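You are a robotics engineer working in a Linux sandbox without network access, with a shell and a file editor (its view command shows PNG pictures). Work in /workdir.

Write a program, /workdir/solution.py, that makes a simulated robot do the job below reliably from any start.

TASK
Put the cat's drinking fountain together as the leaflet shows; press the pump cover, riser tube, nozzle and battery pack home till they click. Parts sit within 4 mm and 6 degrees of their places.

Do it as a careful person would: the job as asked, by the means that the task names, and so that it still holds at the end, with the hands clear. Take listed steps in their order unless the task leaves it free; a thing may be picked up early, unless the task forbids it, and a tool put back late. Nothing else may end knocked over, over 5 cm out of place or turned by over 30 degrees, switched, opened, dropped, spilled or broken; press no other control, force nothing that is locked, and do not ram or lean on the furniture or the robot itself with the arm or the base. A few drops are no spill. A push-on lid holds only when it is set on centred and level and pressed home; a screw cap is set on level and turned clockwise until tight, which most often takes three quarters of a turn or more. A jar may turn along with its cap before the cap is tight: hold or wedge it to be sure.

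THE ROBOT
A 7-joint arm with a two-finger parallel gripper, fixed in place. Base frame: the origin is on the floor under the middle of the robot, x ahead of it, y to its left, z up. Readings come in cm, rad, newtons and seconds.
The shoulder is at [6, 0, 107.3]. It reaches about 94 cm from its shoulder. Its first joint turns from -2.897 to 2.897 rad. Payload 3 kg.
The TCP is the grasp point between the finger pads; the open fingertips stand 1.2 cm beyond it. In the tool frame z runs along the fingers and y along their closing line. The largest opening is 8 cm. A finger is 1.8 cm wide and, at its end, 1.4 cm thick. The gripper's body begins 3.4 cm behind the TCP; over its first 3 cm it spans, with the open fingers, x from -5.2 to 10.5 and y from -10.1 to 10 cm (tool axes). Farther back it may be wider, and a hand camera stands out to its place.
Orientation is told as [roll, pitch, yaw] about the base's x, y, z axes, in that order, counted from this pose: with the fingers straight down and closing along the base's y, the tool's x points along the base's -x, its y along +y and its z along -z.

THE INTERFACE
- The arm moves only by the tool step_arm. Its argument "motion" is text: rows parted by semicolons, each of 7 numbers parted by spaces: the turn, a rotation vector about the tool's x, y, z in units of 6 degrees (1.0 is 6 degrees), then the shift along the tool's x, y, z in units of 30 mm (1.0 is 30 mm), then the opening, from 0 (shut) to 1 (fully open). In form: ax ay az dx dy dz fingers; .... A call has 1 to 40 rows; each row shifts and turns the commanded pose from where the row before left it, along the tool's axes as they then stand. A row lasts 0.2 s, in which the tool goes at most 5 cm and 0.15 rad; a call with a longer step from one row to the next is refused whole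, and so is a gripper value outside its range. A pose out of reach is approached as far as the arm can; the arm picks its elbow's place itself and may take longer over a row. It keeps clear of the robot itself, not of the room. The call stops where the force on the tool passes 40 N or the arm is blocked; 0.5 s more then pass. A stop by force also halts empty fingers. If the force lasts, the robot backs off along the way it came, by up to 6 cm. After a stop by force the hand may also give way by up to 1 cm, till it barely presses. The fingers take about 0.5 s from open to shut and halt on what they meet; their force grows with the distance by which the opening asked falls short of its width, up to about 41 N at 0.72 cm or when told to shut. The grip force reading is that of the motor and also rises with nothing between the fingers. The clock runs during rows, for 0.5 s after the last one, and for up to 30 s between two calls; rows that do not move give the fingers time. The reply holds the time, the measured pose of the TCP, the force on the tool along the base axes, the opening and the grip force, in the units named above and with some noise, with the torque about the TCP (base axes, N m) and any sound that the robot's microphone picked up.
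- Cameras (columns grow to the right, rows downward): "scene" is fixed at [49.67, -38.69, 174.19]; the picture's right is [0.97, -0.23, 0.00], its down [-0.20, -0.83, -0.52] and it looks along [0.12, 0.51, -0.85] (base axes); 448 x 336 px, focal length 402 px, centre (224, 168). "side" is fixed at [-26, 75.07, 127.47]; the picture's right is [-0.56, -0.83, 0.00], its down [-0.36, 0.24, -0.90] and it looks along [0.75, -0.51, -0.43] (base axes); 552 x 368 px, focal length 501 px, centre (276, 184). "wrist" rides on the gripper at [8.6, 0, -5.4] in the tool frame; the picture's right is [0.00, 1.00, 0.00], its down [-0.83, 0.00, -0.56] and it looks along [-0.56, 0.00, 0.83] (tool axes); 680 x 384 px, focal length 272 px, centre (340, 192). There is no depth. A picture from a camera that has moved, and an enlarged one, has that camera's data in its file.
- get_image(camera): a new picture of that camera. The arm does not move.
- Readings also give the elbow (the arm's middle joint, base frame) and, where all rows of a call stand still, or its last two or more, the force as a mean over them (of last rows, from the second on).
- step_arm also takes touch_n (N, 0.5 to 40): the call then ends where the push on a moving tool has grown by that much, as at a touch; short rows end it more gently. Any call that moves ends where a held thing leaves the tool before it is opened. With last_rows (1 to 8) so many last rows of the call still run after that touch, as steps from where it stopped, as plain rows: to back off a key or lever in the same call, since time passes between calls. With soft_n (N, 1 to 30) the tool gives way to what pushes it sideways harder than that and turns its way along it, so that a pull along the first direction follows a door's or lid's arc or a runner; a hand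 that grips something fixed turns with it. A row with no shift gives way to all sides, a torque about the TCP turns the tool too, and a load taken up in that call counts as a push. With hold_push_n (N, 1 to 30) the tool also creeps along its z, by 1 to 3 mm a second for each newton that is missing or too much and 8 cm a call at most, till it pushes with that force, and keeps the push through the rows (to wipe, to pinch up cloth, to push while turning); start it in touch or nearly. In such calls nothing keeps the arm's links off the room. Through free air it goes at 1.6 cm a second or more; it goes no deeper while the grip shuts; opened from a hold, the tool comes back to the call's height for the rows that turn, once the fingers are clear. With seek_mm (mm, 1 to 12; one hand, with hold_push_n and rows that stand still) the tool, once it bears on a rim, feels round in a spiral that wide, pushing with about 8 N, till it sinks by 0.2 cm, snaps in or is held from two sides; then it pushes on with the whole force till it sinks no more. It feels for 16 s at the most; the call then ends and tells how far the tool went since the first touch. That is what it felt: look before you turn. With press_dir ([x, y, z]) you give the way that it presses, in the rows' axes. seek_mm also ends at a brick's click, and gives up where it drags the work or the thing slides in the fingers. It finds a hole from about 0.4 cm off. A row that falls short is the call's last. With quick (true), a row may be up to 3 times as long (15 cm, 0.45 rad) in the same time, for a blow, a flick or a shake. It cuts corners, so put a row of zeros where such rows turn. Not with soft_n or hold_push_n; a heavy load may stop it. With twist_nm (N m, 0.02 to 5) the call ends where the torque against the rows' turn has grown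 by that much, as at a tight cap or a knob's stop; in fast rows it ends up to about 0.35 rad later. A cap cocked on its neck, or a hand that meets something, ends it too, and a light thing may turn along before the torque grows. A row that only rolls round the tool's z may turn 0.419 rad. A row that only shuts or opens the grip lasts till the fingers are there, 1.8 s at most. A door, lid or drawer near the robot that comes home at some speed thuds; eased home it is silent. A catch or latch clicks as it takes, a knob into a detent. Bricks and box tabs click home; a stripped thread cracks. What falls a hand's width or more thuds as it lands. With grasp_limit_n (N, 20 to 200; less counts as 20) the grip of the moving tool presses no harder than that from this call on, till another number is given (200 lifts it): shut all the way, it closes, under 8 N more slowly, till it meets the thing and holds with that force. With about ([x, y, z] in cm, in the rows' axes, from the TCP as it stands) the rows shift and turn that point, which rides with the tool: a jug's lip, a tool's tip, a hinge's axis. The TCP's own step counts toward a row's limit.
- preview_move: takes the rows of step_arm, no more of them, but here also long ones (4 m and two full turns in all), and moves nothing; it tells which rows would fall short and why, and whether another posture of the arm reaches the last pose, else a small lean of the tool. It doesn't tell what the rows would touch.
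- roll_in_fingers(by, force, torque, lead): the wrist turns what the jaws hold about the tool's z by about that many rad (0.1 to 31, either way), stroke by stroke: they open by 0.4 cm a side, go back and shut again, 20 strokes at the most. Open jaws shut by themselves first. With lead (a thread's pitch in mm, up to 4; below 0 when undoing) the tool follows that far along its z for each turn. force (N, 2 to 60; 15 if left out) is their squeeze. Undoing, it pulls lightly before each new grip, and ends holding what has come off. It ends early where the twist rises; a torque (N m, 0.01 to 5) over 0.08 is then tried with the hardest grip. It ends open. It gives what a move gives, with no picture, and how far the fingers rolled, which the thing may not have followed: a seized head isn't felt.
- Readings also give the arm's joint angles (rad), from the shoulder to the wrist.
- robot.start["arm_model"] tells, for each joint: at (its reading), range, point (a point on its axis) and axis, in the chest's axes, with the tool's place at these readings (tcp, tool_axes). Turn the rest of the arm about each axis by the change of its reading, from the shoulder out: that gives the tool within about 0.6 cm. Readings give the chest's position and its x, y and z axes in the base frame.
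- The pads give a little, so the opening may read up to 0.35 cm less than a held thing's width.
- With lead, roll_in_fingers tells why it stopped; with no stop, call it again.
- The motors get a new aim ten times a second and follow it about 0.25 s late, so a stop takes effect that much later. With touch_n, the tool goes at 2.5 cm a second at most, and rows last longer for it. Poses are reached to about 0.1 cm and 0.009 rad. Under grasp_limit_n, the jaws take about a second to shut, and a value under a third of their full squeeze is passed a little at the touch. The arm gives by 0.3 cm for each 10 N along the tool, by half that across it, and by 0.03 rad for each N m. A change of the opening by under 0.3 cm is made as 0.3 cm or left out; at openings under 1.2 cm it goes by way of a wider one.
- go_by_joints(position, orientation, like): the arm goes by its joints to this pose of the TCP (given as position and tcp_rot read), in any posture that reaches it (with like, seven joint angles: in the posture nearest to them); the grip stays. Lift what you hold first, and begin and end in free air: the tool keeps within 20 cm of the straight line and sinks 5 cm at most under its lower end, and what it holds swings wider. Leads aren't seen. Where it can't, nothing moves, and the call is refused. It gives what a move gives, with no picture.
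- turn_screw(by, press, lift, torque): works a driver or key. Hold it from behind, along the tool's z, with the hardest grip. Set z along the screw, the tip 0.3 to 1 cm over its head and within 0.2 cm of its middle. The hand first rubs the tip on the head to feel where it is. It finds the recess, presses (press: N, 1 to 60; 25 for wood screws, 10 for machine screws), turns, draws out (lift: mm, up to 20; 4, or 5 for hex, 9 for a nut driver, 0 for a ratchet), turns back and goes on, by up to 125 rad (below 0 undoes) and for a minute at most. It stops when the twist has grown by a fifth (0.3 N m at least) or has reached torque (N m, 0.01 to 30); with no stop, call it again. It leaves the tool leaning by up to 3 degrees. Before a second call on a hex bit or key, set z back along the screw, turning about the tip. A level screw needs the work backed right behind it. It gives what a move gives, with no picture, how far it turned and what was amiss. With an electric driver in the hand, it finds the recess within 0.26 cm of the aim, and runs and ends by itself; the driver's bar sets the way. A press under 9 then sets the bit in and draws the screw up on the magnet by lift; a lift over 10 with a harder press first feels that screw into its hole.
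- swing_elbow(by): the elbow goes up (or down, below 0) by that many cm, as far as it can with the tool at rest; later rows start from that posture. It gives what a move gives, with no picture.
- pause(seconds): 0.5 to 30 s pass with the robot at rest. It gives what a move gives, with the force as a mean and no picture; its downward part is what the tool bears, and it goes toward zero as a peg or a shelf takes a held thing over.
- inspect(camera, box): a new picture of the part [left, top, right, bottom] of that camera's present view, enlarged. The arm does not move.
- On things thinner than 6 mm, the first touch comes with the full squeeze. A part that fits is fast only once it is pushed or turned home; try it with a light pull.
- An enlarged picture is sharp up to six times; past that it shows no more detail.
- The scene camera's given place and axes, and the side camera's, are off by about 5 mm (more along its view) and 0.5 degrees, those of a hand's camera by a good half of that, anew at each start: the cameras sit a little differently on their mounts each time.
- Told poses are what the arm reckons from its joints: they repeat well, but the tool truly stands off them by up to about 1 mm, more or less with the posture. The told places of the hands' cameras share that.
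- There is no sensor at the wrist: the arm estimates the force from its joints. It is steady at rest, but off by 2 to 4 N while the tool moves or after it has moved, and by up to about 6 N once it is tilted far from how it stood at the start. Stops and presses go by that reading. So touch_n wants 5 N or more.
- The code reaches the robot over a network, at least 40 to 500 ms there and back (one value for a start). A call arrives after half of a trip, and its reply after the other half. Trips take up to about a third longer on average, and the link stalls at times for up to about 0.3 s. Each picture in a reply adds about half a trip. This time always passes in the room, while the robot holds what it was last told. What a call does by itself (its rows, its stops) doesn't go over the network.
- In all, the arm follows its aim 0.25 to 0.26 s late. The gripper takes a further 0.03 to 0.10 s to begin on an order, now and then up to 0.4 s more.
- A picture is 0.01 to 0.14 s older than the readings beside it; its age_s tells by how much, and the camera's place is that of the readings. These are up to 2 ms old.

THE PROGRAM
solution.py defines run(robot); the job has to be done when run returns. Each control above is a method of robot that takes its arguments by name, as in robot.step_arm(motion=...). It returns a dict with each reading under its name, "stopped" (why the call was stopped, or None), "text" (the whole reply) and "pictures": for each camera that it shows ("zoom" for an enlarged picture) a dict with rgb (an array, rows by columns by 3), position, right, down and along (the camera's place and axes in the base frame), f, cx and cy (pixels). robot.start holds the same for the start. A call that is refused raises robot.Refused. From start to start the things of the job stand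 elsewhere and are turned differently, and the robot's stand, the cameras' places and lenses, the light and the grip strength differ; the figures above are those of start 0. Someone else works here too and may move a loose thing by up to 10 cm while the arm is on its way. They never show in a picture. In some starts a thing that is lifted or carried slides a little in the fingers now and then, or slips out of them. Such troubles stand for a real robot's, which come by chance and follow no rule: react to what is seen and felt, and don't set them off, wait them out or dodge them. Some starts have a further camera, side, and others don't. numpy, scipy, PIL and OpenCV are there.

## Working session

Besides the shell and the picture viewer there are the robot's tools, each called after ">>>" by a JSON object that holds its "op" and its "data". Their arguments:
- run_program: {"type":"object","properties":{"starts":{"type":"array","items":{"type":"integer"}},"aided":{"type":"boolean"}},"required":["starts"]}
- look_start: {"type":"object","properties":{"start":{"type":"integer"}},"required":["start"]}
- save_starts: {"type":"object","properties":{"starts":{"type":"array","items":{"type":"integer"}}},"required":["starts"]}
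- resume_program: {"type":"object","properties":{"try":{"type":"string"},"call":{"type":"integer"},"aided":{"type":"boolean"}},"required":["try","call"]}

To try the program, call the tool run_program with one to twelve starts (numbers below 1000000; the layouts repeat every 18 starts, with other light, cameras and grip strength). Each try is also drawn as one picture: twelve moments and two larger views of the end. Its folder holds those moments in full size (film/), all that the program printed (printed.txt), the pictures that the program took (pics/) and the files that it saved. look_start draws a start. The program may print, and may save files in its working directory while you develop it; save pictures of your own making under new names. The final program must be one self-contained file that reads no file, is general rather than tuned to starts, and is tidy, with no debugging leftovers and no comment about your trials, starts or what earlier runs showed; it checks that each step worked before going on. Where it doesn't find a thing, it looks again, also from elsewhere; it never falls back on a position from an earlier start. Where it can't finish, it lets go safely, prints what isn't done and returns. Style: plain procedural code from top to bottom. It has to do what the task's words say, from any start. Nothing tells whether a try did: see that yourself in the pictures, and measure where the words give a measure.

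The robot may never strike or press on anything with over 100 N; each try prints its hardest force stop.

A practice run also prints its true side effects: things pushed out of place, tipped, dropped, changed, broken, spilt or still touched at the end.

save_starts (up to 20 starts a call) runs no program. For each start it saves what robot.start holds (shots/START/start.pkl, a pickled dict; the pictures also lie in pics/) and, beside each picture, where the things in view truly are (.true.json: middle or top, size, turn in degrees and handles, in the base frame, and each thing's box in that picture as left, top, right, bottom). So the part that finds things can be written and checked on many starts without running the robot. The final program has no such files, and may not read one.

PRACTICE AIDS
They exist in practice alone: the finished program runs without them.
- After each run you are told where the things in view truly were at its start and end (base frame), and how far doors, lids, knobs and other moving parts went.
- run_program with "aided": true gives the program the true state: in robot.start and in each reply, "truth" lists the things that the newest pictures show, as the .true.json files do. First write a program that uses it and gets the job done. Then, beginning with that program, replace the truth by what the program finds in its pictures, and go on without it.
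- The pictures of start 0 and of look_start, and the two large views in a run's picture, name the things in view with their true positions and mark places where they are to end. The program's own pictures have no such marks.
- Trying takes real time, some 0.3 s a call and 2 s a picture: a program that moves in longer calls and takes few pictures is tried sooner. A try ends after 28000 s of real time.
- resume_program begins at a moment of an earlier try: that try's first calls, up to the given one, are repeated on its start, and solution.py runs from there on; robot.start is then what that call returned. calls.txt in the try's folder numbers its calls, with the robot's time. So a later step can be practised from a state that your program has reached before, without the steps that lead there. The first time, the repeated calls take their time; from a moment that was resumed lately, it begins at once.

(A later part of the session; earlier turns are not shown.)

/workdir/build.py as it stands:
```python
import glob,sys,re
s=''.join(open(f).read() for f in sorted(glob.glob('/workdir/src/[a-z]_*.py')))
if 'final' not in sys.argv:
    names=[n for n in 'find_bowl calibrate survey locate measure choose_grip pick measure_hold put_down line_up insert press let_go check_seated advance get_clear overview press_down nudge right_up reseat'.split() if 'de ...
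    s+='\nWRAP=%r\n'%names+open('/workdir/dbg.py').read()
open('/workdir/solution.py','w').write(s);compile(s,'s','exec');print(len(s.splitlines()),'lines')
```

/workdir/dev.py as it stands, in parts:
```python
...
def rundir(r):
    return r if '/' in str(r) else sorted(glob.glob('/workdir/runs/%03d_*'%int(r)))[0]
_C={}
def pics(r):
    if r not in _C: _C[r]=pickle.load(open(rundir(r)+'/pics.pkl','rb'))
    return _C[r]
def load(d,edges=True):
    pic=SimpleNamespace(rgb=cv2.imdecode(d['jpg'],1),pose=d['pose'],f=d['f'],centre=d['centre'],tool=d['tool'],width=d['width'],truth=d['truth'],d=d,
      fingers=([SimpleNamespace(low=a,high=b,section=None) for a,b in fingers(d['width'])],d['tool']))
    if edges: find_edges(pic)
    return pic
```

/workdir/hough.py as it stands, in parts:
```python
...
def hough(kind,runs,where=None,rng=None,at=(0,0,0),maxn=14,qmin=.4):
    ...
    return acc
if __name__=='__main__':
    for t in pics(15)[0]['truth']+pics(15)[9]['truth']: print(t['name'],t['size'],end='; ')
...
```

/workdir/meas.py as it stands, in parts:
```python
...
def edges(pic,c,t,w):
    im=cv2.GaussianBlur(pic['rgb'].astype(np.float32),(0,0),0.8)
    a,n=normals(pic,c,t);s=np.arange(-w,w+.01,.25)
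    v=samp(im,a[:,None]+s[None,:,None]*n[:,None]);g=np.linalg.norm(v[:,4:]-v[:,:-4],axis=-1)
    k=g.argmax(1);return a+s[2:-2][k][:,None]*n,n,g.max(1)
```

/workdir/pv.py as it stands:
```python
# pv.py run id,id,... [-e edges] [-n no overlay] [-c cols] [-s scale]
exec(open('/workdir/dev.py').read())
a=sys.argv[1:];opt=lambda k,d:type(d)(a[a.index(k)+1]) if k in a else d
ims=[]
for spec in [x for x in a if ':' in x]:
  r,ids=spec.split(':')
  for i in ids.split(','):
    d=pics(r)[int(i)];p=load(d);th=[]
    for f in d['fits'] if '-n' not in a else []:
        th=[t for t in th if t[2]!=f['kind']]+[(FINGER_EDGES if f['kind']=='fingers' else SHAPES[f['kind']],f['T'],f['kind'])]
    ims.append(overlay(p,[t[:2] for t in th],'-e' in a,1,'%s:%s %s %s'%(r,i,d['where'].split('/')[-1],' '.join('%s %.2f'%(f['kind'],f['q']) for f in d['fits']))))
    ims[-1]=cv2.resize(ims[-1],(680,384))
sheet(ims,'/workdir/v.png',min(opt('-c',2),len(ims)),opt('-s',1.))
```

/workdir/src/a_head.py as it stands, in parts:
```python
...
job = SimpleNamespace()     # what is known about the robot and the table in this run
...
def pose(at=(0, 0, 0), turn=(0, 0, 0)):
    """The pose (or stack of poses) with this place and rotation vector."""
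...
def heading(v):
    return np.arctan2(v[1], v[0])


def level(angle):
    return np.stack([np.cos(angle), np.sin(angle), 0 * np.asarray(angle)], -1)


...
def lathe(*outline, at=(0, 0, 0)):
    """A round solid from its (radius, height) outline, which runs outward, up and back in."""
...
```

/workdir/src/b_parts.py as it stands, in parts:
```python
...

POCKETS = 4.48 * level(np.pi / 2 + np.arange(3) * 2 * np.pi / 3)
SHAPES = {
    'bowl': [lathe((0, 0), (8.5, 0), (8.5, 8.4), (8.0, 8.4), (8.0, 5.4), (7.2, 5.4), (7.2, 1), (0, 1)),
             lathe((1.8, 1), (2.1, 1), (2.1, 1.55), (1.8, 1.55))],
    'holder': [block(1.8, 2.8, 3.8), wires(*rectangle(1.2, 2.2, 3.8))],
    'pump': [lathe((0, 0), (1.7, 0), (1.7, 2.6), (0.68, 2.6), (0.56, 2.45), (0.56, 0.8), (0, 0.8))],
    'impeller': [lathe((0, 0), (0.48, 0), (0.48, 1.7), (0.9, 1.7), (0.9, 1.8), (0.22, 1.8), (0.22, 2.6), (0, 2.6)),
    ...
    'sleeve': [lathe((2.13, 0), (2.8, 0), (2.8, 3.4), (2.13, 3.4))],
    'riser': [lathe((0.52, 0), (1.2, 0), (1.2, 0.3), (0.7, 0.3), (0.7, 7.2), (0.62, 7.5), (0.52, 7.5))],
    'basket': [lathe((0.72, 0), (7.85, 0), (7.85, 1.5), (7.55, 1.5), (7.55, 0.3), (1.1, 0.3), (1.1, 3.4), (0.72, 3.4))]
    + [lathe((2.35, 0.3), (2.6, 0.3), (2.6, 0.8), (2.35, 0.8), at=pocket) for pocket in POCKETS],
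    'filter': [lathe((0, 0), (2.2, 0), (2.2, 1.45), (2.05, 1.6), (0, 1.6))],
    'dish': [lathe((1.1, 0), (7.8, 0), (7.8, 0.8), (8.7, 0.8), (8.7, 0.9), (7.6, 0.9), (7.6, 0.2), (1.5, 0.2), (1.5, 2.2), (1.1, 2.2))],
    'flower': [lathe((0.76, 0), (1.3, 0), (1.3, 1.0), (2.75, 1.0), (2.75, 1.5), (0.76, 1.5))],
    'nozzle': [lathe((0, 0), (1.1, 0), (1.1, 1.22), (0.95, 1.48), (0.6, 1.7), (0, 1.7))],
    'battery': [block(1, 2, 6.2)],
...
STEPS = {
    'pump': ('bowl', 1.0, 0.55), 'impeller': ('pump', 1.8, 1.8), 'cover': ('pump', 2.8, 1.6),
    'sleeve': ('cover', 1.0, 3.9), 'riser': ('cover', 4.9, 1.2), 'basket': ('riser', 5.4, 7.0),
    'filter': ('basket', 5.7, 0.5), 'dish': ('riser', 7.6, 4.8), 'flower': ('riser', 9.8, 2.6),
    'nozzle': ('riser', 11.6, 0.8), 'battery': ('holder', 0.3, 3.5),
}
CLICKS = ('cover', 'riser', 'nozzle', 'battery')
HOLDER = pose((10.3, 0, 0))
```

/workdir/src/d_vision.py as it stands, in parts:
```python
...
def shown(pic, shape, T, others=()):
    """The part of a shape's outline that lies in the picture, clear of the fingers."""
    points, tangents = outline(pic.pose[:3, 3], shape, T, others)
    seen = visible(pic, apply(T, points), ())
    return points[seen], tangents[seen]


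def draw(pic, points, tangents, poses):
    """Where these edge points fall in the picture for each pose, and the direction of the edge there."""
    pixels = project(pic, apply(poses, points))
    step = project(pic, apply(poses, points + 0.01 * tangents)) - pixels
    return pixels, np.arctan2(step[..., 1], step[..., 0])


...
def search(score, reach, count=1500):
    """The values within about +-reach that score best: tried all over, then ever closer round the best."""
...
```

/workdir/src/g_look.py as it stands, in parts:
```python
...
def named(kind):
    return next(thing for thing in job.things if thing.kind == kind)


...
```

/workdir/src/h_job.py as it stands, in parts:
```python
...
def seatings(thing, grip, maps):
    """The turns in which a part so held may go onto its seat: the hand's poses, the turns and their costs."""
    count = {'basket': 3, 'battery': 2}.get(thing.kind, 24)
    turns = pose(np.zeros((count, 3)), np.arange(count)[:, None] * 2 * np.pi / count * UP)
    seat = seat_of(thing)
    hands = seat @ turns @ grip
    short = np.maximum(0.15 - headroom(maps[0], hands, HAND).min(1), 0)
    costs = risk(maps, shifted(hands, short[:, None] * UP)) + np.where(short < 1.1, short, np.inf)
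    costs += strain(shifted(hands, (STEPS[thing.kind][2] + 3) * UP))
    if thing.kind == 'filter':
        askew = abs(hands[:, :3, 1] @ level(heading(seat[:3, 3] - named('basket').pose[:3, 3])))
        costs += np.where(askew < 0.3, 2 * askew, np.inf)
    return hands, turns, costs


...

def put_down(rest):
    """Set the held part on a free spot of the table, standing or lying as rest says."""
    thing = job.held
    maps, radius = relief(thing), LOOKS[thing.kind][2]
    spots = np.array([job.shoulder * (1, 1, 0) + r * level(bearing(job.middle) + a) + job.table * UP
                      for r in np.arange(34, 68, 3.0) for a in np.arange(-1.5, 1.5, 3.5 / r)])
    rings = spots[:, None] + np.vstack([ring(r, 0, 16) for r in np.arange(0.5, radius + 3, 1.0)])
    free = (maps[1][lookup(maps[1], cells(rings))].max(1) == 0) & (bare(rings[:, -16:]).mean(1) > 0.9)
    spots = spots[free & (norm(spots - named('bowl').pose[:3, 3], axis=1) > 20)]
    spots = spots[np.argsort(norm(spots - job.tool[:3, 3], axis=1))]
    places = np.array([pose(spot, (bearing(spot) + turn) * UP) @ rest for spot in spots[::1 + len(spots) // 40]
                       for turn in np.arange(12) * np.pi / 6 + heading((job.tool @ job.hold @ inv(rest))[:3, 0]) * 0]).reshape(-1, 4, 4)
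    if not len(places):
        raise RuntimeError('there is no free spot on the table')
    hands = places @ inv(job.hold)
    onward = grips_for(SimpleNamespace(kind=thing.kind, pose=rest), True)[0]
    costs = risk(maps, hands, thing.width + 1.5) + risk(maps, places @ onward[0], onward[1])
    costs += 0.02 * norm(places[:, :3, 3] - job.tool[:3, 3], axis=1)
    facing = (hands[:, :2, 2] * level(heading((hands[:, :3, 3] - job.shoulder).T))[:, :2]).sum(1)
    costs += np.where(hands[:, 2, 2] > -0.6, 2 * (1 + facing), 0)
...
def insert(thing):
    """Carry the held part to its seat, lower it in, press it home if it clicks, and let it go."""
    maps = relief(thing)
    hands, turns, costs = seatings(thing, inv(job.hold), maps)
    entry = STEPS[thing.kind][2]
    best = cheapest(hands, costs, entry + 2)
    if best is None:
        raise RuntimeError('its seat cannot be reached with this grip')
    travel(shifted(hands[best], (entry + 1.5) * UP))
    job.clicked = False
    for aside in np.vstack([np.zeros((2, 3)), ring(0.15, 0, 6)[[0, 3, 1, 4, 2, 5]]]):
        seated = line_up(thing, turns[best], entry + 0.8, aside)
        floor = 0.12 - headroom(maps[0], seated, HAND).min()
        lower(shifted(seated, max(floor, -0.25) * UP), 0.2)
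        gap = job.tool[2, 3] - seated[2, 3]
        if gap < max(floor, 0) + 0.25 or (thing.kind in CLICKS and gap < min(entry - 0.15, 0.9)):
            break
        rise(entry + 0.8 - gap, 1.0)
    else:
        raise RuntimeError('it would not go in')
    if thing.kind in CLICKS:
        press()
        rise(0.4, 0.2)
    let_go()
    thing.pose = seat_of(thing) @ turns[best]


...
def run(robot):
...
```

```bash
cd /workdir; python3 - <<'EOF'
exec(open('/workdir/hough.py').read().split("if __name__")[0])
hough('dish',[15],rng=(0.6,2.2,-.2,2.5));hough('dish',[15],rng=(6.8,9,-.2,1.4))
hough('basket',[15],rng=(0.4,2.0,0,3.7),where=['locate','pick','check'])
hough('basket',[15],rng=(7,8.2,-.2,1.8),where=['locate','pick','check'])
for p in POCKETS: hough('basket',[15],rng=(1.8,3,0,1.4),at=p,where=['locate','pick','check'])
hough('bowl',[14,15],rng=(1.4,2.6,.8,2));hough('bowl',[14,15],rng=(6.8,8.8,4,8.7))
hough('nozzle',[15],where=['locate','pick']);hough('cover',[15],where=['locate','pick'])
EOF
python3 pv.py 15:52,53,56,79,80,81 -n
```

```text
dish 9 pics: (1.44,0.12)0.28 (1.76,0.18)0.25 (1.90,0.62)0.26 (1.88,2.00)0.28 (1.34,2.10)0.44 (1.16,2.22)0.89 (1.50,2.22)0.72 (1.30,2.34)0.43 (1.70,2.38)0.32 (1.18,2.40)0.43 (0.86,2.40)0.38 (1.46,2.44)0.41 (1.06,2.48)0.37 (0.68,2.48)0.31
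dish 9 pics: (7.46,-0.10)0.45 (7.28,0.08)0.38 (7.44,0.18)0.70 (7.24,0.32)0.44 (7.56,0.34)0.48 (7.48,0.40)0.49 (7.24,0.54)0.41 (7.48,0.80)0.37 (7.64,0.88)0.78 (7.26,0.88)0.35 (8.70,0.90)0.77 (7.08,0.96)0.36 (7.28,1.06)0.39 (7.00,1.18)0.34
basket 3 pics: (0.78,0.10)0.30 (1.12,0.14)0.37 (0.76,0.20)0.30 (1.12,0.40)0.41 (1.12,0.52)0.39 (1.12,0.78)0.44 (1.14,0.92)0.46 (1.14,1.32)0.38 (1.16,1.80)0.28 (0.66,2.64)0.31 (0.68,2.92)0.33 (1.18,3.00)0.36 (1.10,3.44)0.59 (0.76,3.46)0.71
basket 3 pics: (7.82,-0.04)0.47 (7.84,0.04)0.47 (8.04,0.18)0.48 (7.86,0.28)0.47 (8.04,0.32)0.47 (7.52,0.34)0.62 (7.76,0.40)0.48 (7.50,0.56)0.54 (7.18,0.64)0.46 (7.50,0.66)0.54 (7.50,0.74)0.55 (7.60,1.50)0.75 (7.86,1.58)0.80 (7.58,1.58)0.75
basket 3 pics: (2.00,0.26)0.27 (2.98,0.26)0.27 (2.30,0.30)0.26 (2.54,0.34)0.26 (2.96,0.34)0.26 (1.90,0.42)0.28 (2.16,0.48)0.28 (2.72,0.58)0.29 (2.32,0.66)0.33 (1.90,0.68)0.25 (1.80,0.72)0.27 (2.88,0.72)0.27 (2.28,0.82)0.33 (2.56,0.96)0.37
basket 3 pics: (2.40,0.06)0.36 (2.28,0.26)0.37 (2.78,0.30)0.37 (2.46,0.30)0.36 (2.00,0.40)0.36 (2.40,0.42)0.36 (2.06,0.70)0.37 (2.28,0.76)0.48 (1.96,0.84)0.36 (2.58,0.86)0.55 (1.94,0.92)0.35 (2.40,0.94)0.37 (2.40,1.20)0.41 (2.02,1.24)0.34
basket 3 pics: (2.02,0.02)0.34 (2.24,0.04)0.36 (2.54,0.12)0.36 (1.94,0.12)0.33 (2.12,0.22)0.36 (2.84,0.24)0.32 (2.00,0.32)0.36 (2.68,0.46)0.37 (1.90,0.50)0.36 (2.28,0.52)0.43 (2.52,0.72)0.42 (2.30,0.80)0.40 (2.36,0.94)0.38 (2.58,0.98)0.44
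bowl 12 pics: (1.44,0.80)0.39 (1.80,0.82)0.58 (2.08,0.90)0.56 (2.42,0.90)0.37 (1.92,1.10)0.58 (2.54,1.30)0.26 (1.80,1.40)0.81 (2.10,1.56)0.87 (1.40,1.60)0.42 (2.40,1.74)0.29 (2.44,1.84)0.29 (1.94,1.88)0.57
bowl 12 pics: (7.80,4.48)0.40 (7.72,4.90)0.39 (7.20,5.18)0.61 (8.02,5.44)0.49 (7.62,5.46)0.43 (7.16,5.52)0.52 (8.00,5.52)0.49 (7.94,5.78)0.45 (7.86,6.08)0.50 (7.34,6.70)0.39 (8.00,8.26)0.72 (8.52,8.40)0.72 (8.16,8.40)0.51 (8.02,8.54)0.49
nozzle 9 pics: (1.10,-0.00)0.58 (1.12,0.12)0.59 (1.30,0.20)0.34 (0.88,0.32)0.32 (1.36,0.42)0.37 (1.26,0.66)0.44 (0.98,0.68)0.35 (1.38,1.14)0.38 (1.10,1.18)0.85 (1.26,1.44)0.34 (0.96,1.60)0.32 (1.22,1.68)0.41 (0.18,1.74)0.91 (1.28,1.90)0.35
cover 2 pics: (2.00,-0.00)0.44 (2.00,1.80)0.54 (0.56,1.88)0.33 (2.00,1.90)0.61 (0.56,2.00)0.37 (1.98,2.04)0.77 (0.48,2.12)0.48 (0.50,2.34)0.38 (0.50,2.66)0.34 (0.44,2.78)0.39 (0.50,2.88)0.37 (0.58,2.98)0.32 (0.48,3.14)0.46 (0.36,3.30)0.59
```

View /workdir/v.png

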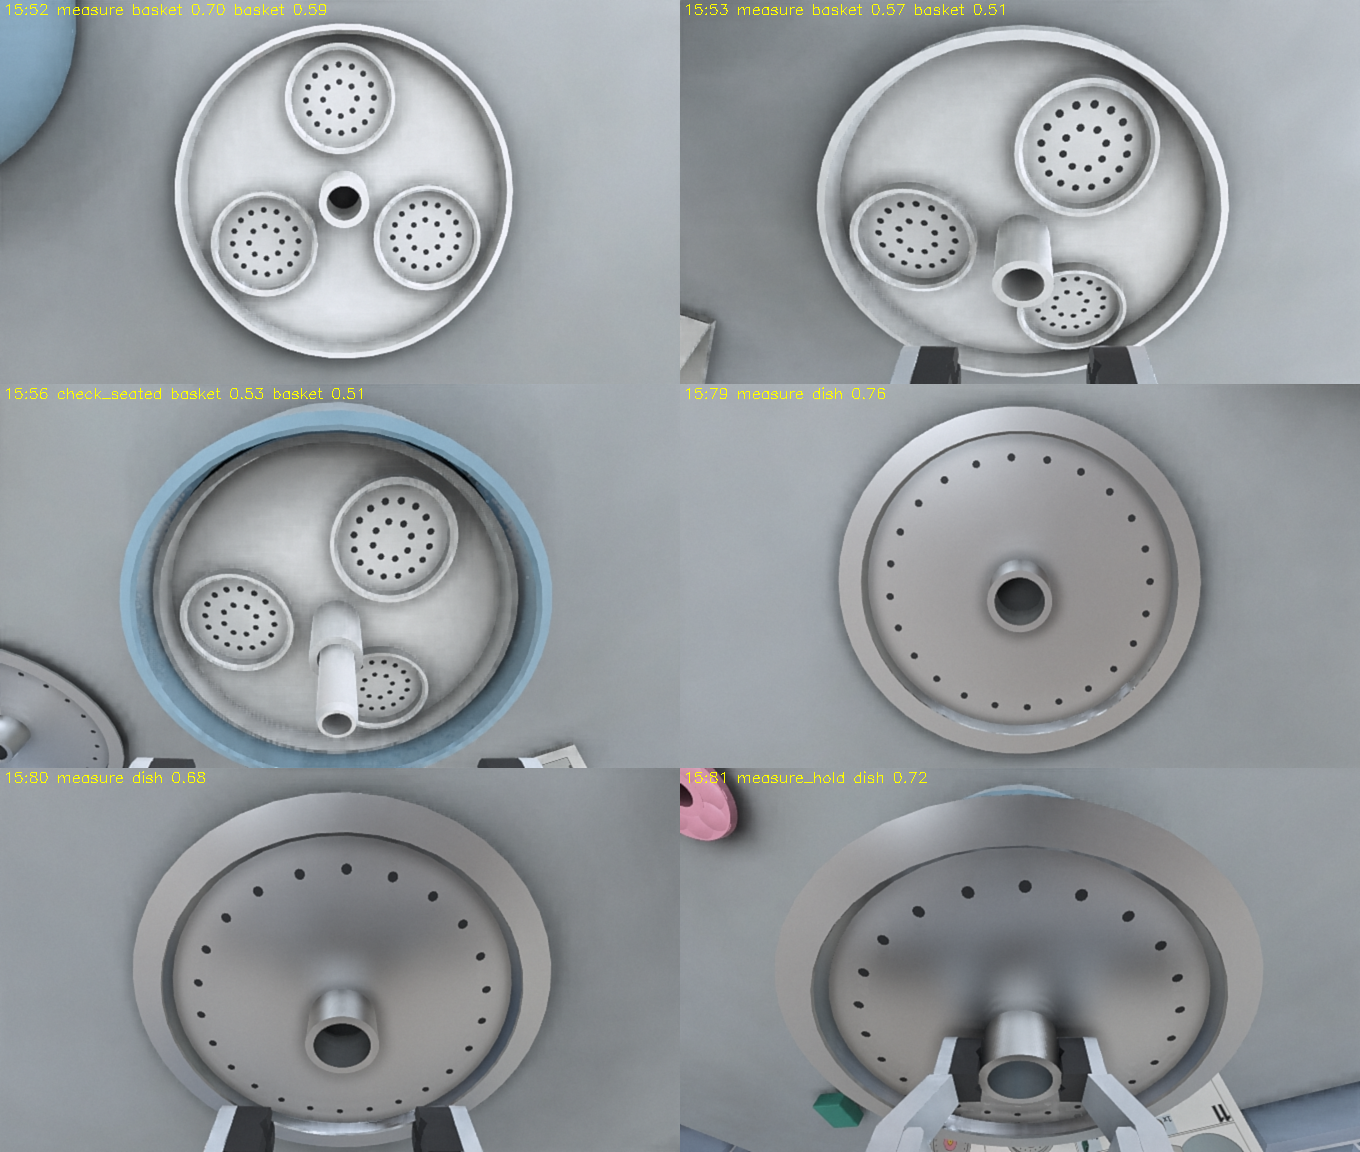

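```bash
cd /workdir; cat > shapeopt.py <<'EOF'
exec(open('/workdir/dev.py').read())
def polish(pic,shape,T,others,frame,spread,scales=(1.5,1.,1.)):
    spread=np.maximum(spread,1e-5);rest=inv(frame)@T;q=np.zeros(6)
    poses=lambda q: frame@pose(q[...,:3],q[...,3:])@rest
    points,tangents=shown(pic,shape,T,others)
    if len(points)<12: return T,0,0
    for scale in scales:
        pixels,angles=draw(pic,points,tangents,poses(q+np.vstack([np.zeros(6),1e-4*np.eye(6)])))
        normals=np.stack([-np.sin(angles[0]),np.cos(angles[0])],-1)
        gap,index=pic.edges.query(np.c_[pixels[0],5*np.cos(2*angles[0]),5*np.sin(2*angles[0])])
        errors=((pic.edges.data[index,:2]-pixels[0])*normals).sum(1)
        found=(gap<2+1.5*scale)/(1+(errors/scale)**2);weights=found**2*30/len(points)
        slopes=((pixels[1:]-pixels[0])*normals).sum(2)/1e-4
        q=q+np.linalg.solve(slopes*weights@slopes.T+np.diag(spread**-2.),slopes@(weights*errors)-q/spread**2)
    return poses(q),found.mean(),len(points)
def cases(kind,runs,where=None,maxn=12,qmin=.35):
    L=[(d,f) for r in runs for d in pics(r) for f in [f for f in d['fits'] if f['kind']==kind][-1:] if f['q']>qmin and (where is None or any(w in d['where'] for w in where))]
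    out=[]
    for d,f in [L[int(i)] for i in np.unique(np.linspace(0,len(L)-1,maxn).astype(int))]:
        out.append([load(d),f['T'],[(SHAPES[k],t) for k,t in f['others'] if k],pose(f['T'][:3,3]) if f['frame'] is None else f['frame'],np.array(f['reach'] if f['spread'] is None else f['spread'],float)])
    return out
def optimise(make,p,C,steps=(.06,.03,.015),rounds=2):
    p=dict(p)
    def val(p,keep=False):
        sh=make(**p);R=[polish(c[0],sh,*c[1:]) for c in C]
        if keep:
            for c,r in zip(C,R): c[1]=r[0]
        return np.mean([r[1] for r in R])
    best=val(p,True);print('start %.3f'%best,len(C))
    for st in steps:
        for _ in range(rounds):
            for k in p:
                for s in (st,-st):
                    go=False
                    while True:
                        v=val({**p,k:p[k]+s})
                        if v>best+3e-4: best=v;p[k]+=s;go=True
                        else: break
                    if go: break
            best=val(p,True)
    print('%.3f'%best,{k:round(v,3) for k,v in p.items()});return p
EOF
cat > t1.py <<'EOF'
exec(open('/workdir/shapeopt.py').read())
def basket(ri=.76,R=7.85,h=1.55,Ri=7.58,fl=.3,ro=1.11,H=3.4,P=4.48,a=2.28,b=2.58,t=.88,c=.1,e=.12):
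    return [lathe((ri,0),(R,0),(R,h),(Ri,h),(Ri,fl),(ro,fl),(ro,H),(ri,H))]+[lathe((a,fl),(b,fl),(b,t),(a+c,t),(a,t-e),at=p) for p in P*level(np.pi/2+np.arange(3)*2*np.pi/3)]
optimise(basket,dict(ri=.76,R=7.85,h=1.55,Ri=7.58,ro=1.11,H=3.4,P=4.48,a=2.28,b=2.58,t=.88,c=.1,e=.12),cases('basket',[15],maxn=10),rounds=1)
EOF
time python3 t1.py
```

```text
start 0.492 10
0.749 {'ri': 0.865, 'R': 7.88, 'h': 1.505, 'Ri': 7.61, 'ro': 1.125, 'H': 3.37, 'P': 4.51, 'a': 2.295, 'b': 2.58, 't': 0.895, 'c': 0.16, 'e': 0.12}
real	0m20.923s
user	0m20.861s
sys	0m0.256s
```

```bash
cd /workdir; cat > ed.py <<'EOF'
def sub(f,a,b):
    f='/workdir/src/'+f if '/' not in f else f
    s=open(f).read();assert s.count(a)==1,(f,s.count(a),a);open(f,'w').write(s.replace(a,b))
def fn(f,name,text):
    import re
    f='/workdir/src/'+f;s=open(f).read()
    m=re.search(r'^def %s\(.*?(?=^\n\n(def |# --|[A-Z_]+ = )|\Z)'%name,s,re.S|re.M);assert m,name
    open(f,'w').write(s[:m.start()]+text.lstrip('\n')+s[m.end():])
EOF
python3 - <<'EOF'
exec(open('/workdir/ed.py').read())
sub('b_parts.py',"POCKETS = 4.48","POCKETS = 4.5")
sub('b_parts.py',"""    'basket': [lathe((0.72, 0), (7.85, 0), (7.85, 1.5), (7.55, 1.5), (7.55, 0.3), (1.1, 0.3), (1.1, 3.4), (0.72, 3.4))]
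    + [lathe((2.35, 0.3), (2.6, 0.3), (2.6, 0.8), (2.35, 0.8), at=pocket) for pocket in POCKETS],""",
"""    'basket': [lathe((0.85, 0), (7.87, 0), (7.87, 1.5), (7.6, 1.5), (7.6, 0.3), (1.12, 0.3), (1.12, 3.4), (0.85, 3.4))]
    + [lathe((2.29, 0.3), (2.58, 0.3), (2.58, 0.9), (2.44, 0.9), (2.29, 0.77), at=pocket) for pocket in POCKETS],""")
sub('b_parts.py',"lathe((0, 0), (8.5, 0), (8.5, 8.4), (8.0, 8.4), (8.0, 5.4)","lathe((0, 0), (8.5, 0), (8.5, 8.4), (8.15, 8.4), (8.0, 8.25), (8.0, 5.4)")
sub('b_parts.py',"lathe((1.8, 1), (2.1, 1), (2.1, 1.55), (1.8, 1.55))","lathe((1.8, 1), (2.1, 1), (2.1, 1.55), (1.95, 1.55), (1.8, 1.4))")
sub('b_parts.py',"lathe((0.52, 0), (1.2, 0), (1.2, 0.3), (0.7, 0.3), (0.7, 7.2), (0.62, 7.5), (0.52, 7.5))","lathe((0.5, 0), (1.2, 0), (1.2, 0.3), (0.71, 0.3), (0.71, 7.2), (0.62, 7.5), (0.5, 7.5))")
sub('b_parts.py',"lathe((0, 0), (2.2, 0), (2.2, 1.45), (2.05, 1.6), (0, 1.6))","lathe((0, 0), (2.08, 0), (2.2, 0.13), (2.2, 1.45), (2.06, 1.6), (0, 1.6))")
sub('b_parts.py',"lathe((1.1, 0), (7.8, 0), (7.8, 0.8), (8.7, 0.8), (8.7, 0.9), (7.6, 0.9), (7.6, 0.2), (1.5, 0.2), (1.5, 2.2), (1.1, 2.2))","lathe((1.17, 0), (7.8, 0), (7.8, 0.7), (8.7, 0.7), (8.7, 0.9), (7.63, 0.9), (7.45, 0.2), (1.5, 0.2), (1.5, 2.2), (1.17, 2.2))")
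sub('b_parts.py',"lathe((0, 0), (1.1, 0), (1.1, 1.22), (0.95, 1.48), (0.6, 1.7), (0, 1.7))","lathe((0.18, 0), (1.1, 0), (1.1, 1.2), (0.95, 1.48), (0.6, 1.7), (0.18, 1.72))")
sub('b_parts.py',"""    'pump': ('bowl', 1.0, 0.55), 'impeller': ('pump', 1.8, 1.8), 'cover': ('pump', 2.8, 1.6),
    'sleeve': ('cover', 1.0, 3.9), 'riser': ('cover', 4.9, 1.2), 'basket': ('riser', 5.4, 7.0),
    'filter': ('basket', 5.7, 0.5), 'dish': ('riser', 7.6, 4.8), 'flower': ('riser', 9.8, 2.6),
    'nozzle': ('riser', 11.6, 0.8), 'battery': ('holder', 0.3, 3.5),
}
CLICKS = ('cover', 'riser', 'nozzle', 'battery')""","""    'pump': ('bowl', 1.0, 0.55), 'impeller': ('pump', 1.8, 1.8), 'cover': ('pump', 2.8, 1.6),
    'sleeve': ('cover', 1.0, 3.9), 'riser': ('cover', 4.93, 1.2), 'basket': ('riser', 5.4, 7.0),
    'filter': ('basket', 5.7, 0.6), 'dish': ('basket', 7.72, 4.7), 'flower': ('riser', 9.93, 2.5),
    'nozzle': ('riser', 11.6, 0.85), 'battery': ('holder', 0.3, 3.5),
}
# The parts that click home, and from how far above their seats they have to be pressed.
CLICKS = {'cover': 0.6, 'riser': 0.6, 'nozzle': 0.9, 'battery': 1.5}""")
sub('h_job.py',"(thing.kind in CLICKS and gap < min(entry - 0.15, 0.9))","gap < CLICKS.get(thing.kind, 0)")
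sub('h_job.py',"""        askew = abs(hands[:, :3, 1] @ level(heading(seat[:3, 3] - named('basket').pose[:3, 3])))
        costs += np.where(askew < 0.3, 2 * askew, np.inf)""","""        outward = level(heading(seat[:3, 3] - named('basket').pose[:3, 3]))
        askew = abs(hands[:, :3, 1] @ outward)
        costs += np.where(askew < 0.3, 2 * askew, np.inf) + 1.5 * (hands[:, :3, 0] @ outward < 0)""")
sub('h_job.py'," + heading((job.tool @ job.hold @ inv(rest))[:3, 0]) * 0]","]")
EOF
python3 build.py
cat > rep.py <<'EOF'
# rep.py run... : short account of a run
exec(open('/workdir/dev.py').read())
import re,os
SEAT=dict(pump=76.3,impeller=77.1,sleeve=76.7,cover=78.4,riser=82.7,basket=81.1,filter=80.5,dish=82.8,flower=84.7,nozzle=86.5)
def rep(r,verbose=True):
    D=rundir(r);L=open(D+'/log.txt').read().splitlines();print('==',os.path.basename(D),open(D+'/printed.txt').read().strip().splitlines()[-2:])
    cur='';out=[];n={};last=''
    for l in L:
        w=l.split()
        if len(w)>2 and w[2]=='>advance': cur=w[3];out.append([w[0],cur,[]])
        elif not out: 
            if len(w)>2 and w[2] in('!','REFUSED'): print(l[:150])
        elif len(w)>2:
            if w[2]=='!' and l.split('!')[1]!=last: last=l.split('!')[1];out[-1][2].append('%s!%s'%(w[0],last[:60]))
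            if w[2] in('>line_up','>put_down','>survey','REFUSED','>press_down','>reseat','>refind_bowl'): out[-1][2].append(w[2].strip('>'));last=''
            if 'thud' in l: out[-1][2].append('THUD@'+w[0])
    for c,k,e in out:
        if e!=['line_up'] and not(e==['put_down'] and k in('riser','battery')): print('  ',c,k,' '.join(e).replace('line_up','L'))
if __name__=='__main__':
    for r in sys.argv[1:]:
        for k in (range(int(r.split('-')[0]),int(r.split('-')[1])+1) if '-' in r else [r]): rep(k)
EOF
```

```text
1325 lines
```

>>> {"op": "run_program", "data": {"starts": [0,1,2,3,4,5], "aided": true}}

```text
start 0: the program ran to its end; ended at 735 s after 465 calls; force stops 0; side effects: none; picture: runs/016_start0/film.png
truly, at the start (base frame, cm): cat fountain bowl middle [59.8, 24.8, 78.2], turned -45.0 degrees; fountain pump middle [46.7, 36.2, 75.3], turned 128.0 degrees; impeller middle [37.1, 40.9, 75.3], turned -83.0 degrees; foam sleeve middle [32.5, 49.1, 75.7], turned -138.0 degrees; filter basket middle [41.8, 59.5, 75.7], turned 44.0 degrees; carbon filter middle [49.4, 8.5, 74.8], turned 63.0 degrees; carbon filter middle [66.6, 0.7, 74.8], turned 65.0 degrees; carbon filter middle [70.5, 9.5, 74.8], turned -153.0 degrees; steel drinking dish middle [88.8, 14.0, 75.1], turned -29.0 degrees; flower spout middle [74.4, -5.2, 74.8], turned -25.0 degrees; pump cover middle [46.9, 16.8, 75.6], turned 134.0 degrees; riser tube middle [38.7, 21.7, 74.9], turned -172.0 degrees; nozzle middle [76.3, 27.5, 74.8], turned -49.0 degrees; battery pack middle [56.1, -2.9, 75.0], turned -145.0 degrees
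truly, at the end (base frame, cm): cat fountain bowl middle [59.8, 24.8, 78.2], turned -45.0 degrees; fountain pump middle [58.6, 26.1, 76.3], turned 172.0 degrees; impeller middle [58.6, 26.1, 77.1], turned -99.0 degrees; foam sleeve middle [58.5, 26.1, 76.7], turned -166.0 degrees; filter basket middle [58.5, 26.1, 81.1], turned 75.0 degrees; carbon filter middle [54.2, 27.3, 80.6], turned 33.0 degrees; carbon filter middle [61.7, 29.3, 80.5], turned 109.0 degrees; carbon filter middle [59.7, 21.8, 80.6], turned -64.0 degrees; steel drinking dish middle [58.5, 26.2, 82.8], turned 1.0 degrees; flower spout middle [58.5, 26.1, 84.7], turned 5.0 degrees; pump cover middle [58.6, 26.1, 78.4], turned 148.0 degrees; riser tube middle [58.6, 26.1, 82.7], turned 13.0 degrees; nozzle middle [58.6, 26.1, 86.5], turned -64.0 degrees; battery pack middle [56.1, -2.9, 75.0], turned -145.0 degrees
Not fitted: battery.
calls 465 pics 114 cpu 50 t 734.5

start 1: the program ran to its end; ended at 169 s after 156 calls; force stops 0; side effects: none; picture: runs/016_start1/film.png
truly, at the start (base frame, cm): cat fountain bowl middle [25.4, 61.2, 78.2], turned -92.0 degrees; fountain pump middle [4.1, 63.9, 75.3], turned 159.0 degrees; impeller middle [13.6, 64.2, 75.3], turned 102.0 degrees; foam sleeve middle [13.4, 40.5, 75.7], turned 58.0 degrees; filter basket middle [-10.1, 73.5, 75.7], turned -7.0 degrees; carbon filter middle [46.1, 43.5, 74.8], turned -28.0 degrees; carbon filter middle [64.3, 49.1, 74.8], turned 43.0 degrees; carbon filter middle [41.6, 63.6, 74.8], turned 139.0 degrees; steel drinking dish middle [57.3, 68.3, 75.1], turned 9.0 degrees; flower spout middle [30.5, 42.9, 74.8], turned -140.0 degrees; pump cover middle [-6.8, 52.7, 75.6], turned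 87.0 degrees; riser tube middle [8.4, 50.8, 74.9], turned 109.0 degrees; nozzle middle [40.9, 69.9, 74.8], turned -53.0 degrees; battery pack middle [55.1, 45.7, 75.0], turned -45.0 degrees
truly, at the end (base frame, cm): cat fountain bowl middle [25.4, 61.2, 78.2], turned -92.0 degrees; fountain pump middle [25.5, 63.0, 76.3], turned 142.0 degrees; impeller middle [13.6, 64.2, 75.3], turned 102.0 degrees; foam sleeve middle [13.4, 40.5, 75.7], turned 58.0 degrees; filter basket middle [-10.1, 73.5, 75.7], turned -7.0 degrees; carbon filter middle [46.1, 43.5, 74.8], turned -28.0 degrees; carbon filter middle [64.3, 49.1, 74.8], turned 43.0 degrees; steel drinking dish middle [57.3, 68.3, 75.1], turned 9.0 degrees; flower spout middle [30.5, 42.9, 74.8], turned -140.0 degrees; pump cover middle [-6.8, 52.7, 75.6], turned 87.0 degrees; riser tube middle [8.4, 50.8, 74.9], turned 109.0 degrees; battery pack middle [55.1, 45.7, 75.0], turned -45.0 degrees; small drying block middle [-0.5, 47.8, 74.8], turned 0.0 degrees; fountain leaflet middle [25.7, 91.9, 87.3], turned 3.0 degrees
The impeller: it is no longer where it was.
The impeller: it is no longer where it was.
The impeller: it is no longer where it was.
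The impeller: it is no longer where it was.
The impeller: it is no longer where it was.
The impeller: it is no longer where it was.
The impeller: it is no longer where it was.
The impeller: it is no longer where it was.
The impeller: it is no longer where it was.
Not fitted: impeller, cover, sleeve, riser, basket, filter, filter, filter, dish, flower, nozzle, battery.
calls 156 pics 47 cpu 22 t 168.9

start 2: the program ran to its end; ended at 1131 s after 1044 calls; force stops 0; side effects: none; picture: runs/016_start2/film.png
truly, at the start (base frame, cm): cat fountain bowl middle [49.9, -24.4, 78.2], turned -90.0 degrees; fountain pump middle [47.3, 7.9, 75.3], turned -15.0 degrees; impeller middle [47.4, -0.9, 75.3], turned 99.0 degrees; foam sleeve middle [35.0, -10.6, 75.7], turned -13.0 degrees; filter basket middle [59.4, -2.1, 75.7], turned 90.0 degrees; carbon filter middle [34.0, -48.7, 74.8], turned 32.0 degrees; carbon filter middle [62.8, -44.9, 74.8], turned 43.0 degrees; carbon filter middle [33.0, -60.4, 74.8], turned -59.0 degrees; steel drinking dish middle [49.0, -51.1, 75.1], turned 179.0 degrees; flower spout middle [32.3, -37.3, 74.8], turned -167.0 degrees; pump cover middle [53.5, 14.8, 75.6], turned -23.0 degrees; riser tube middle [44.0, -7.5, 74.9], turned 125.0 degrees; nozzle middle [32.9, -26.6, 74.8], turned -174.0 degrees; battery pack middle [64.1, -61.0, 75.0], turned 157.0 degrees; small drying block middle [37.8, 0.5, 74.8], turned -90.0 degrees
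truly, at the end (base frame, cm): cat fountain bowl middle [49.9, -24.4, 78.2], turned -90.0 degrees; fountain pump middle [49.9, -22.6, 76.3], turned -60.0 degrees; impeller middle [49.8, -22.6, 77.1], turned 31.0 degrees; foam sleeve middle [50.0, -22.6, 76.7], turned -29.0 degrees; filter basket middle [49.9, -22.6, 81.1], turned 30.0 degrees; carbon filter middle [47.7, -26.4, 80.5], turned 152.0 degrees; carbon filter middle [47.7, -18.8, 80.5], turned 27.0 degrees; steel drinking dish middle [49.9, -22.6, 82.8], turned -166.0 degrees; flower spout middle [49.8, -22.5, 84.7], turned -134.0 degrees; pump cover middle [49.9, -22.6, 78.4], turned -67.0 degrees; riser tube middle [49.9, -22.6, 82.7], turned -45.0 degrees; nozzle middle [49.9, -22.6, 86.5], turned -174.0 degrees; battery pack middle [53.1, -42.8, 77.1], turned 137.0 degrees; fountain leaflet middle [81.1, -34.0, 87.3], turned -90.0 degrees
The battery: it would not go in.
The battery: it would not go in.
The battery: it would not go in.
The battery: it would not go in.
The battery: it would not go in.
The battery: it would not go in.
The battery: it would not go in.
Not fitted: battery.
calls 1044 pics 276 cpu 99 t 1130.5

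start 3: the program ran to its end; ended at 1238 s after 1058 calls; force stops 0; side effects: none; picture: runs/016_start3/film.png
truly, at the start (base frame, cm): cat fountain bowl middle [31.6, 54.0, 78.2], turned 2.0 degrees; fountain pump middle [-4.7, 36.8, 75.3], turned 93.0 degrees; impeller middle [12.3, 35.4, 75.3], turned -34.0 degrees; foam sleeve middle [13.7, 46.9, 75.7], turned 86.0 degrees; filter basket middle [-0.9, 61.1, 75.7], turned -178.0 degrees; carbon filter middle [28.8, 69.3, 74.8], turned 75.0 degrees; carbon filter middle [37.7, 36.7, 74.8], turned -70.0 degrees; carbon filter middle [54.9, 39.7, 74.8], turned -51.0 degrees; steel drinking dish middle [62.6, 61.9, 75.1], turned 93.0 degrees; flower spout middle [65.0, 38.5, 74.8], turned -121.0 degrees; pump cover middle [21.3, 37.8, 75.6], turned 46.0 degrees; riser tube middle [-15.4, 43.6, 74.9], turned 44.0 degrees; nozzle middle [45.8, 57.0, 74.8], turned -88.0 degrees; battery pack middle [48.2, 42.6, 75.0], turned 91.0 degrees
truly, at the end (base frame, cm): cat fountain bowl middle [31.6, 54.0, 78.2], turned 2.0 degrees; fountain pump middle [29.8, 54.1, 76.3], turned 48.0 degrees; impeller middle [29.8, 54.1, 77.1], turned -42.0 degrees; foam sleeve middle [29.8, 54.0, 76.7], turned 99.0 degrees; filter basket middle [29.7, 54.1, 81.1], turned 120.0 degrees; carbon filter middle [29.7, 58.6, 80.5], turned -74.0 degrees; carbon filter middle [33.5, 51.8, 80.5], turned 21.0 degrees; carbon filter middle [25.8, 51.9, 80.5], turned -35.0 degrees; steel drinking dish middle [29.7, 54.1, 82.8], turned 109.0 degrees; flower spout middle [29.8, 54.1, 84.7], turned -130.0 degrees; pump cover middle [29.8, 54.1, 78.4], turned 30.0 degrees; riser tube middle [29.8, 54.1, 82.7],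 turned 55.0 degrees; nozzle middle [29.8, 54.1, 86.5], turned 153.0 degrees; battery pack middle [46.2, 41.2, 77.1], turned -141.0 degrees
The flower: the fingers missed it.
The battery: it would not go in.
The battery: it would not go in.
The battery: it would not go in.
The battery: it would not go in.
The battery: it would not go in.
The battery: it would not go in.
The battery: it would not go in.
Not fitted: battery.
calls 1058 pics 288 cpu 102 t 1237.7

start 4: the program ran to its end; ended at 603 s after 489 calls; force stops 0; side effects: none; picture: runs/016_start4/film.png
truly, at the start (base frame, cm): cat fountain bowl middle [11.3, 58.8, 78.2], turned 7.0 degrees; fountain pump middle [41.1, 52.0, 75.3], turned 2.0 degrees; impeller middle [30.5, 48.8, 75.3], turned -179.0 degrees; foam sleeve middle [21.7, 43.3, 75.7], turned -109.0 degrees; filter basket middle [-13.4, 61.8, 75.7], turned 123.0 degrees; carbon filter middle [36.9, 67.4, 74.8], turned -93.0 degrees; carbon filter middle [40.8, 45.9, 74.8], turned 17.0 degrees; carbon filter middle [65.5, 45.2, 74.8], turned 106.0 degrees; steel drinking dish middle [58.1, 65.8, 75.1], turned 4.0 degrees; flower spout middle [50.3, 40.8, 74.8], turned -78.0 degrees; pump cover middle [-6.6, 38.6, 75.6], turned -18.0 degrees; riser tube middle [7.0, 37.6, 74.9], turned 151.0 degrees; nozzle middle [42.1, 35.5, 74.8], turned -9.0 degrees; battery pack middle [71.2, 59.1, 75.0], turned 87.0 degrees
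truly, at the end (base frame, cm): cat fountain bowl middle [11.3, 58.8, 78.2], turned 7.0 degrees; fountain pump middle [9.5, 58.6, 76.3], turned 21.0 degrees; impeller middle [9.5, 58.6, 77.1], turned -159.0 degrees; foam sleeve middle [9.4, 58.5, 76.7], turned -101.0 degrees; filter basket middle [9.6, 58.6, 81.1], turned 126.0 degrees; carbon filter middle [9.1, 63.0, 80.5], turned -52.0 degrees; carbon filter middle [6.0, 56.0, 80.6], turned -7.0 degrees; carbon filter middle [13.7, 56.8, 80.5], turned -127.0 degrees; steel drinking dish middle [9.6, 58.7, 82.8], turned 39.0 degrees; flower spout middle [9.5, 58.6, 84.7], turned -42.0 degrees; pump cover middle [9.5, 58.6, 78.4], turned -45.0 degrees; riser tube middle [9.5, 58.6, 82.7], turned 95.0 degrees; nozzle middle [9.5, 58.6, 86.5], turned 27.0 degrees; battery pack middle [50.3, 50.4, 75.0], turned 16.0 degrees; fountain leaflet middle [25.2, 84.3, 87.3], turned -2.0 degrees
Not fitted: battery.
calls 489 pics 126 cpu 55 t 603.4

start 5: the program ran to its end; ended at 564 s after 483 calls; force stops 1, the hardest at 55 N; side effects: none; picture: runs/016_start5/film.png
truly, at the start (base frame, cm): cat fountain bowl middle [21.6, 55.9, 78.2], turned 1.0 degrees; fountain pump middle [17.9, 42.4, 75.3], turned 31.0 degrees; impeller middle [3.2, 39.1, 75.3], turned -96.0 degrees; foam sleeve middle [12.4, 70.3, 75.7], turned -76.0 degrees; filter basket middle [-16.8, 61.2, 75.7], turned 119.0 degrees; carbon filter middle [38.7, 38.1, 74.8], turned 40.0 degrees; carbon filter middle [25.4, 35.7, 74.8], turned 10.0 degrees; carbon filter middle [49.7, 40.2, 74.8], turned -93.0 degrees; steel drinking dish middle [60.8, 56.8, 75.1], turned -65.0 degrees; flower spout middle [-0.2, 59.3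, 74.8], turned -125.0 degrees; pump cover middle [8.5, 35.1, 75.6], turned 171.0 degrees; riser tube middle [4.9, 47.2, 74.9], turned -50.0 degrees; nozzle middle [53.4, 34.8, 74.8], turned -154.0 degrees; battery pack middle [64.4, 36.4, 75.0], turned 100.0 degrees
truly, at the end (base frame, cm): cat fountain bowl middle [21.7, 56.2, 78.2], turned 2.0 degrees; fountain pump middle [19.9, 56.1, 76.3], turned -139.0 degrees; impeller middle [19.9, 56.2, 77.1], turned -86.0 degrees; foam sleeve middle [19.9, 56.2, 76.7], turned -72.0 degrees; filter basket middle [19.9, 56.0, 81.1], turned 128.0 degrees; carbon filter middle [24.0, 54.3, 80.6], turned 147.0 degrees; carbon filter middle [19.2, 60.4, 80.5], turned 33.0 degrees; carbon filter middle [16.4, 53.4, 80.5], turned -122.0 degrees; steel drinking dish middle [19.9, 56.0, 82.8], turned -32.0 degrees; flower spout middle [19.9, 56.1, 84.7], turned -154.0 degrees; pump cover middle [19.9, 56.1, 78.5], turned 165.0 degrees; riser tube middle [19.9, 56.1, 82.7], turned 99.0 degrees; nozzle middle [19.9, 56.1, 86.5], turned -109.0 degrees; battery pack middle [64.4, 36.4, 75.0], turned 100.0 degrees
The basket: it slipped out of the fingers.
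Not fitted: battery.
calls 483 pics 122 cpu 54 t 563.5
```

```bash
cd /workdir; sed -i "s|return r if '/' in str(r) else sorted(glob.glob('/workdir/runs/%03d_\*'%int(r)))\[0\]|a=str(r).split('.');return sorted(glob.glob('/workdir/runs/%03d_start%s'%(int(a[0]),a[1] if a[1:] else '*')))[0]|" dev.py; python3 - <<'EOF'
s=open('/workdir/rep.py').read().split("if __name__")[0]+'''if __name__=='__main__':
    for r in sys.argv[1:]:
        for k in ([r] if '.' in r else sorted(['%s.%s'%(r,d.split('start')[-1]) for d in glob.glob('/workdir/runs/%03d_*'%int(r))],key=lambda x:int(x.split('.')[1]))): rep(k)
'''
s=s.replace("' '.join(e).replace('line_up','L'))","re.sub(r'(L ){4,}','L*many ',' '.join(e).replace('line_up','L')+' '))")
open('/workdir/rep.py','w').write(s)
EOF
python3 rep.py 16; grep -A22 "advance battery" runs/016_start0/log.txt | grep -v ">" | head -30 | cut -c1-170
```

```text
== 016_start0 ['Not fitted: battery.', 'calls 465 pics 114 cpu 50 t 734.5']
   196 basket L*many 
   308 dish L L 
   390 battery  
   398 battery  
   406 battery  
   414 battery  
   423 battery  
   432 battery  
   439 battery  
   448 battery  
   457 battery  
== 016_start1 ['Not fitted: impeller, cover, sleeve, riser, basket, filter, filter, filter, dish, flower, nozzle, battery.', 'calls 156 pics 47 cpu 22 t 168.9']
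   64 impeller 73! it is no longer where it was 
   75 impeller  
   85 impeller  
   95 impeller  
   105 impeller  
   115 impeller  
   125 impeller  
   135 impeller  
   145 impeller  
== 016_start2 ['Not fitted: battery.', 'calls 1044 pics 276 cpu 99 t 1130.5']
   456 battery L*many 535! it would not go in put_down 
   546 battery L*many 617! it would not go in put_down 
   628 battery L*many 691! it would not go in put_down 
   702 battery L*many 777! it would not go in put_down 
   788 battery L*many 861! it would not go in put_down 
   872 battery L*many 950! it would not go in put_down 
   961 battery L*many 1032! it would not go in put_down 
== 016_start3 ['Not fitted: battery.', 'calls 1058 pics 288 cpu 102 t 1237.7']
   300 dish L L 
   331 flower 341! the fingers missed it 
   447 battery L*many 524! it would not go in put_down 
   535 battery L*many 608! it would not go in put_down 
   619 battery L*many 696! it would not go in put_down 
   707 battery L*many 786! it would not go in put_down 
   797 battery L*many 870! it would not go in put_down 
   881 battery L*many 958! it would not go in put_down 
   969 battery L*many 1046! it would not go in put_down 
== 016_start4 ['Not fitted: battery.', 'calls 489 pics 126 cpu 55 t 603.4']
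   274 filter L*many 
   429 battery  
   436 battery  
   443 battery  
   450 battery  
   458 battery  
   466 battery  
   474 battery  
   481 battery  
== 016_start5 ['Not fitted: battery.', 'calls 483 pics 122 cpu 54 t 563.5']
   219 basket 232! it slipped out of the fingers 
   280 filter L L 
   339 dish L L 
   419 battery  
   426 battery  
   433 battery  
   440 battery  
   447 battery  
   454 battery  
   461 battery  
   468 battery  
   475 battery  
 392  576.7    step 8  [57.39, -2.99, 94.02] [0.006, 0.447, -0.059] F [0.2, 0.6, 1.0] w 7.94 0.1  
 394  576.7    fit#88 battery q0.62 d [ 0.1  -0.08 -0.  ] [ 0.  -0.   1.8] ERR [-0.09, -0.05, 0.01] tilt 90.0/90
 394  576.7   = True
 395  576.7  grip True ([58.08, -1.99, 75.57, -0.12, 0.23, 0.0, 3.61], (5.8, 4.0))
 396  586.1   step 28  [57.94, -2.07, 80.74] [-0.002, -0.262, -2.707] F [0.6, 0.0, 0.7] w 5.74 0.0  
 397  587.2   step 1  [57.98, -1.95, 80.54] [-0.002, -0.262, -2.709] F [1.0, 0.2, 1.1] w 5.74 0.1  
 398  587.2    fit#89 battery q0.44 d [ 0.33  0.11 -0.  ] [ 0.  -0.  -0.1] ERR [0.24, 0.06, 0.01] tilt 90.0/90
 398  587.2   = True
 400  589.8    step 1  [57.98, -1.96, 80.55] [-0.002, -0.262, -2.709] F [1.2, 0.2, 1.2] w 7.94 0.0  
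 401  596.3    step 28  [57.75, -2.94, 94.0] [0.005, 0.45, -0.054] F [0.4, 1.3, 0.5] w 7.94 0.0  
 403  596.3    fit#91 battery q0.63 d [-0.    0.21 -0.  ] [ 0.  -0.   1.8] ERR [-0.19, 0.24, 0.01] tilt 90.0/90
 403  596.3   = True
 404  596.3  grip True ([57.98, -1.71, 75.57, -0.12, 0.23, 0.0, 3.61], (5.8, 4.0))
 405  605.0   step 28  [57.88, -1.78, 80.61] [-0.003, -0.257, -2.703] F [0.4, 0.2, -1.2] w 5.74 0.1  
 406  605.0    fit#92 battery q0.48 d [ 0.01 -0.36 -0.  ] [0.  0.  0.1] ERR [-0.18, -0.12, 0.01] tilt 90.0/90
 406  605.0   = True
 408  612.8    step 28  [57.37, -3.07, 94.01] [-0.002, 0.447, -0.059] F [0.2, 0.4, -0.2] w 7.94 0.1  
 410  612.8    fit#94 battery q0.59 d [ 0.08 -0.05 -0.  ] [0.  0.  1.9] ERR [-0.11, -0.02, 0.01] tilt 90.0/90
 410  612.8   = True
 411  612.8  grip True ([58.06, -1.96, 75.57, -0.12, 0.23, 0.0, 3.61], (5.8, 4.0))
 412  621.5   step 28  [57.95, -2.0, 80.74] [0.002, -0.26, -2.705] F [0.8, 1.5, 0.6] w 5.74 0.1  
 413  622.6   step 1  [57.97, -2.04, 80.58] [0.003, -0.26, -2.711] F [1.0, 1.7, 0.7] w 5.74 0.1  
 414  622.6    fit#95 battery q0.49 d [ 0.27  0.08 -0.  ] [ 0.  -0.  -0.5] ERR [0.17, 0.04, 0.01] tilt 90.0/90
 414  622.6   = True
 416  625.5    step 1  [57.95, -2.04, 80.78] [0.003, -0.26, -2.711] F [0.7, 1.6, -0.1] w 7.94 0.0  
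 417  632.0    step 28  [57.76, -2.96, 94.04] [0.005, 0.45, -0.056] F [-0.1, 0.3, 0.3] w 7.94 0.1  
 419  632.0    fit#97 battery q0.59 d [ 0.08 -0.04 -0.  ] [0.  0.  1.8] ERR [-0.1, -0.01, 0.01] tilt 90.0/90
 419  632.0   = True
 420  632.0  grip True ([58.06, -1.96, 75.57, -0.12, 0.23, 0.0, 3.61], (5.8, 4.0))
 421  640.7   step 28  [57.93, -2.0, 80.73] [-0.004, -0.26, -2.705] F [1.7, 0.6, 0.2] w 5.74 0.0  
```

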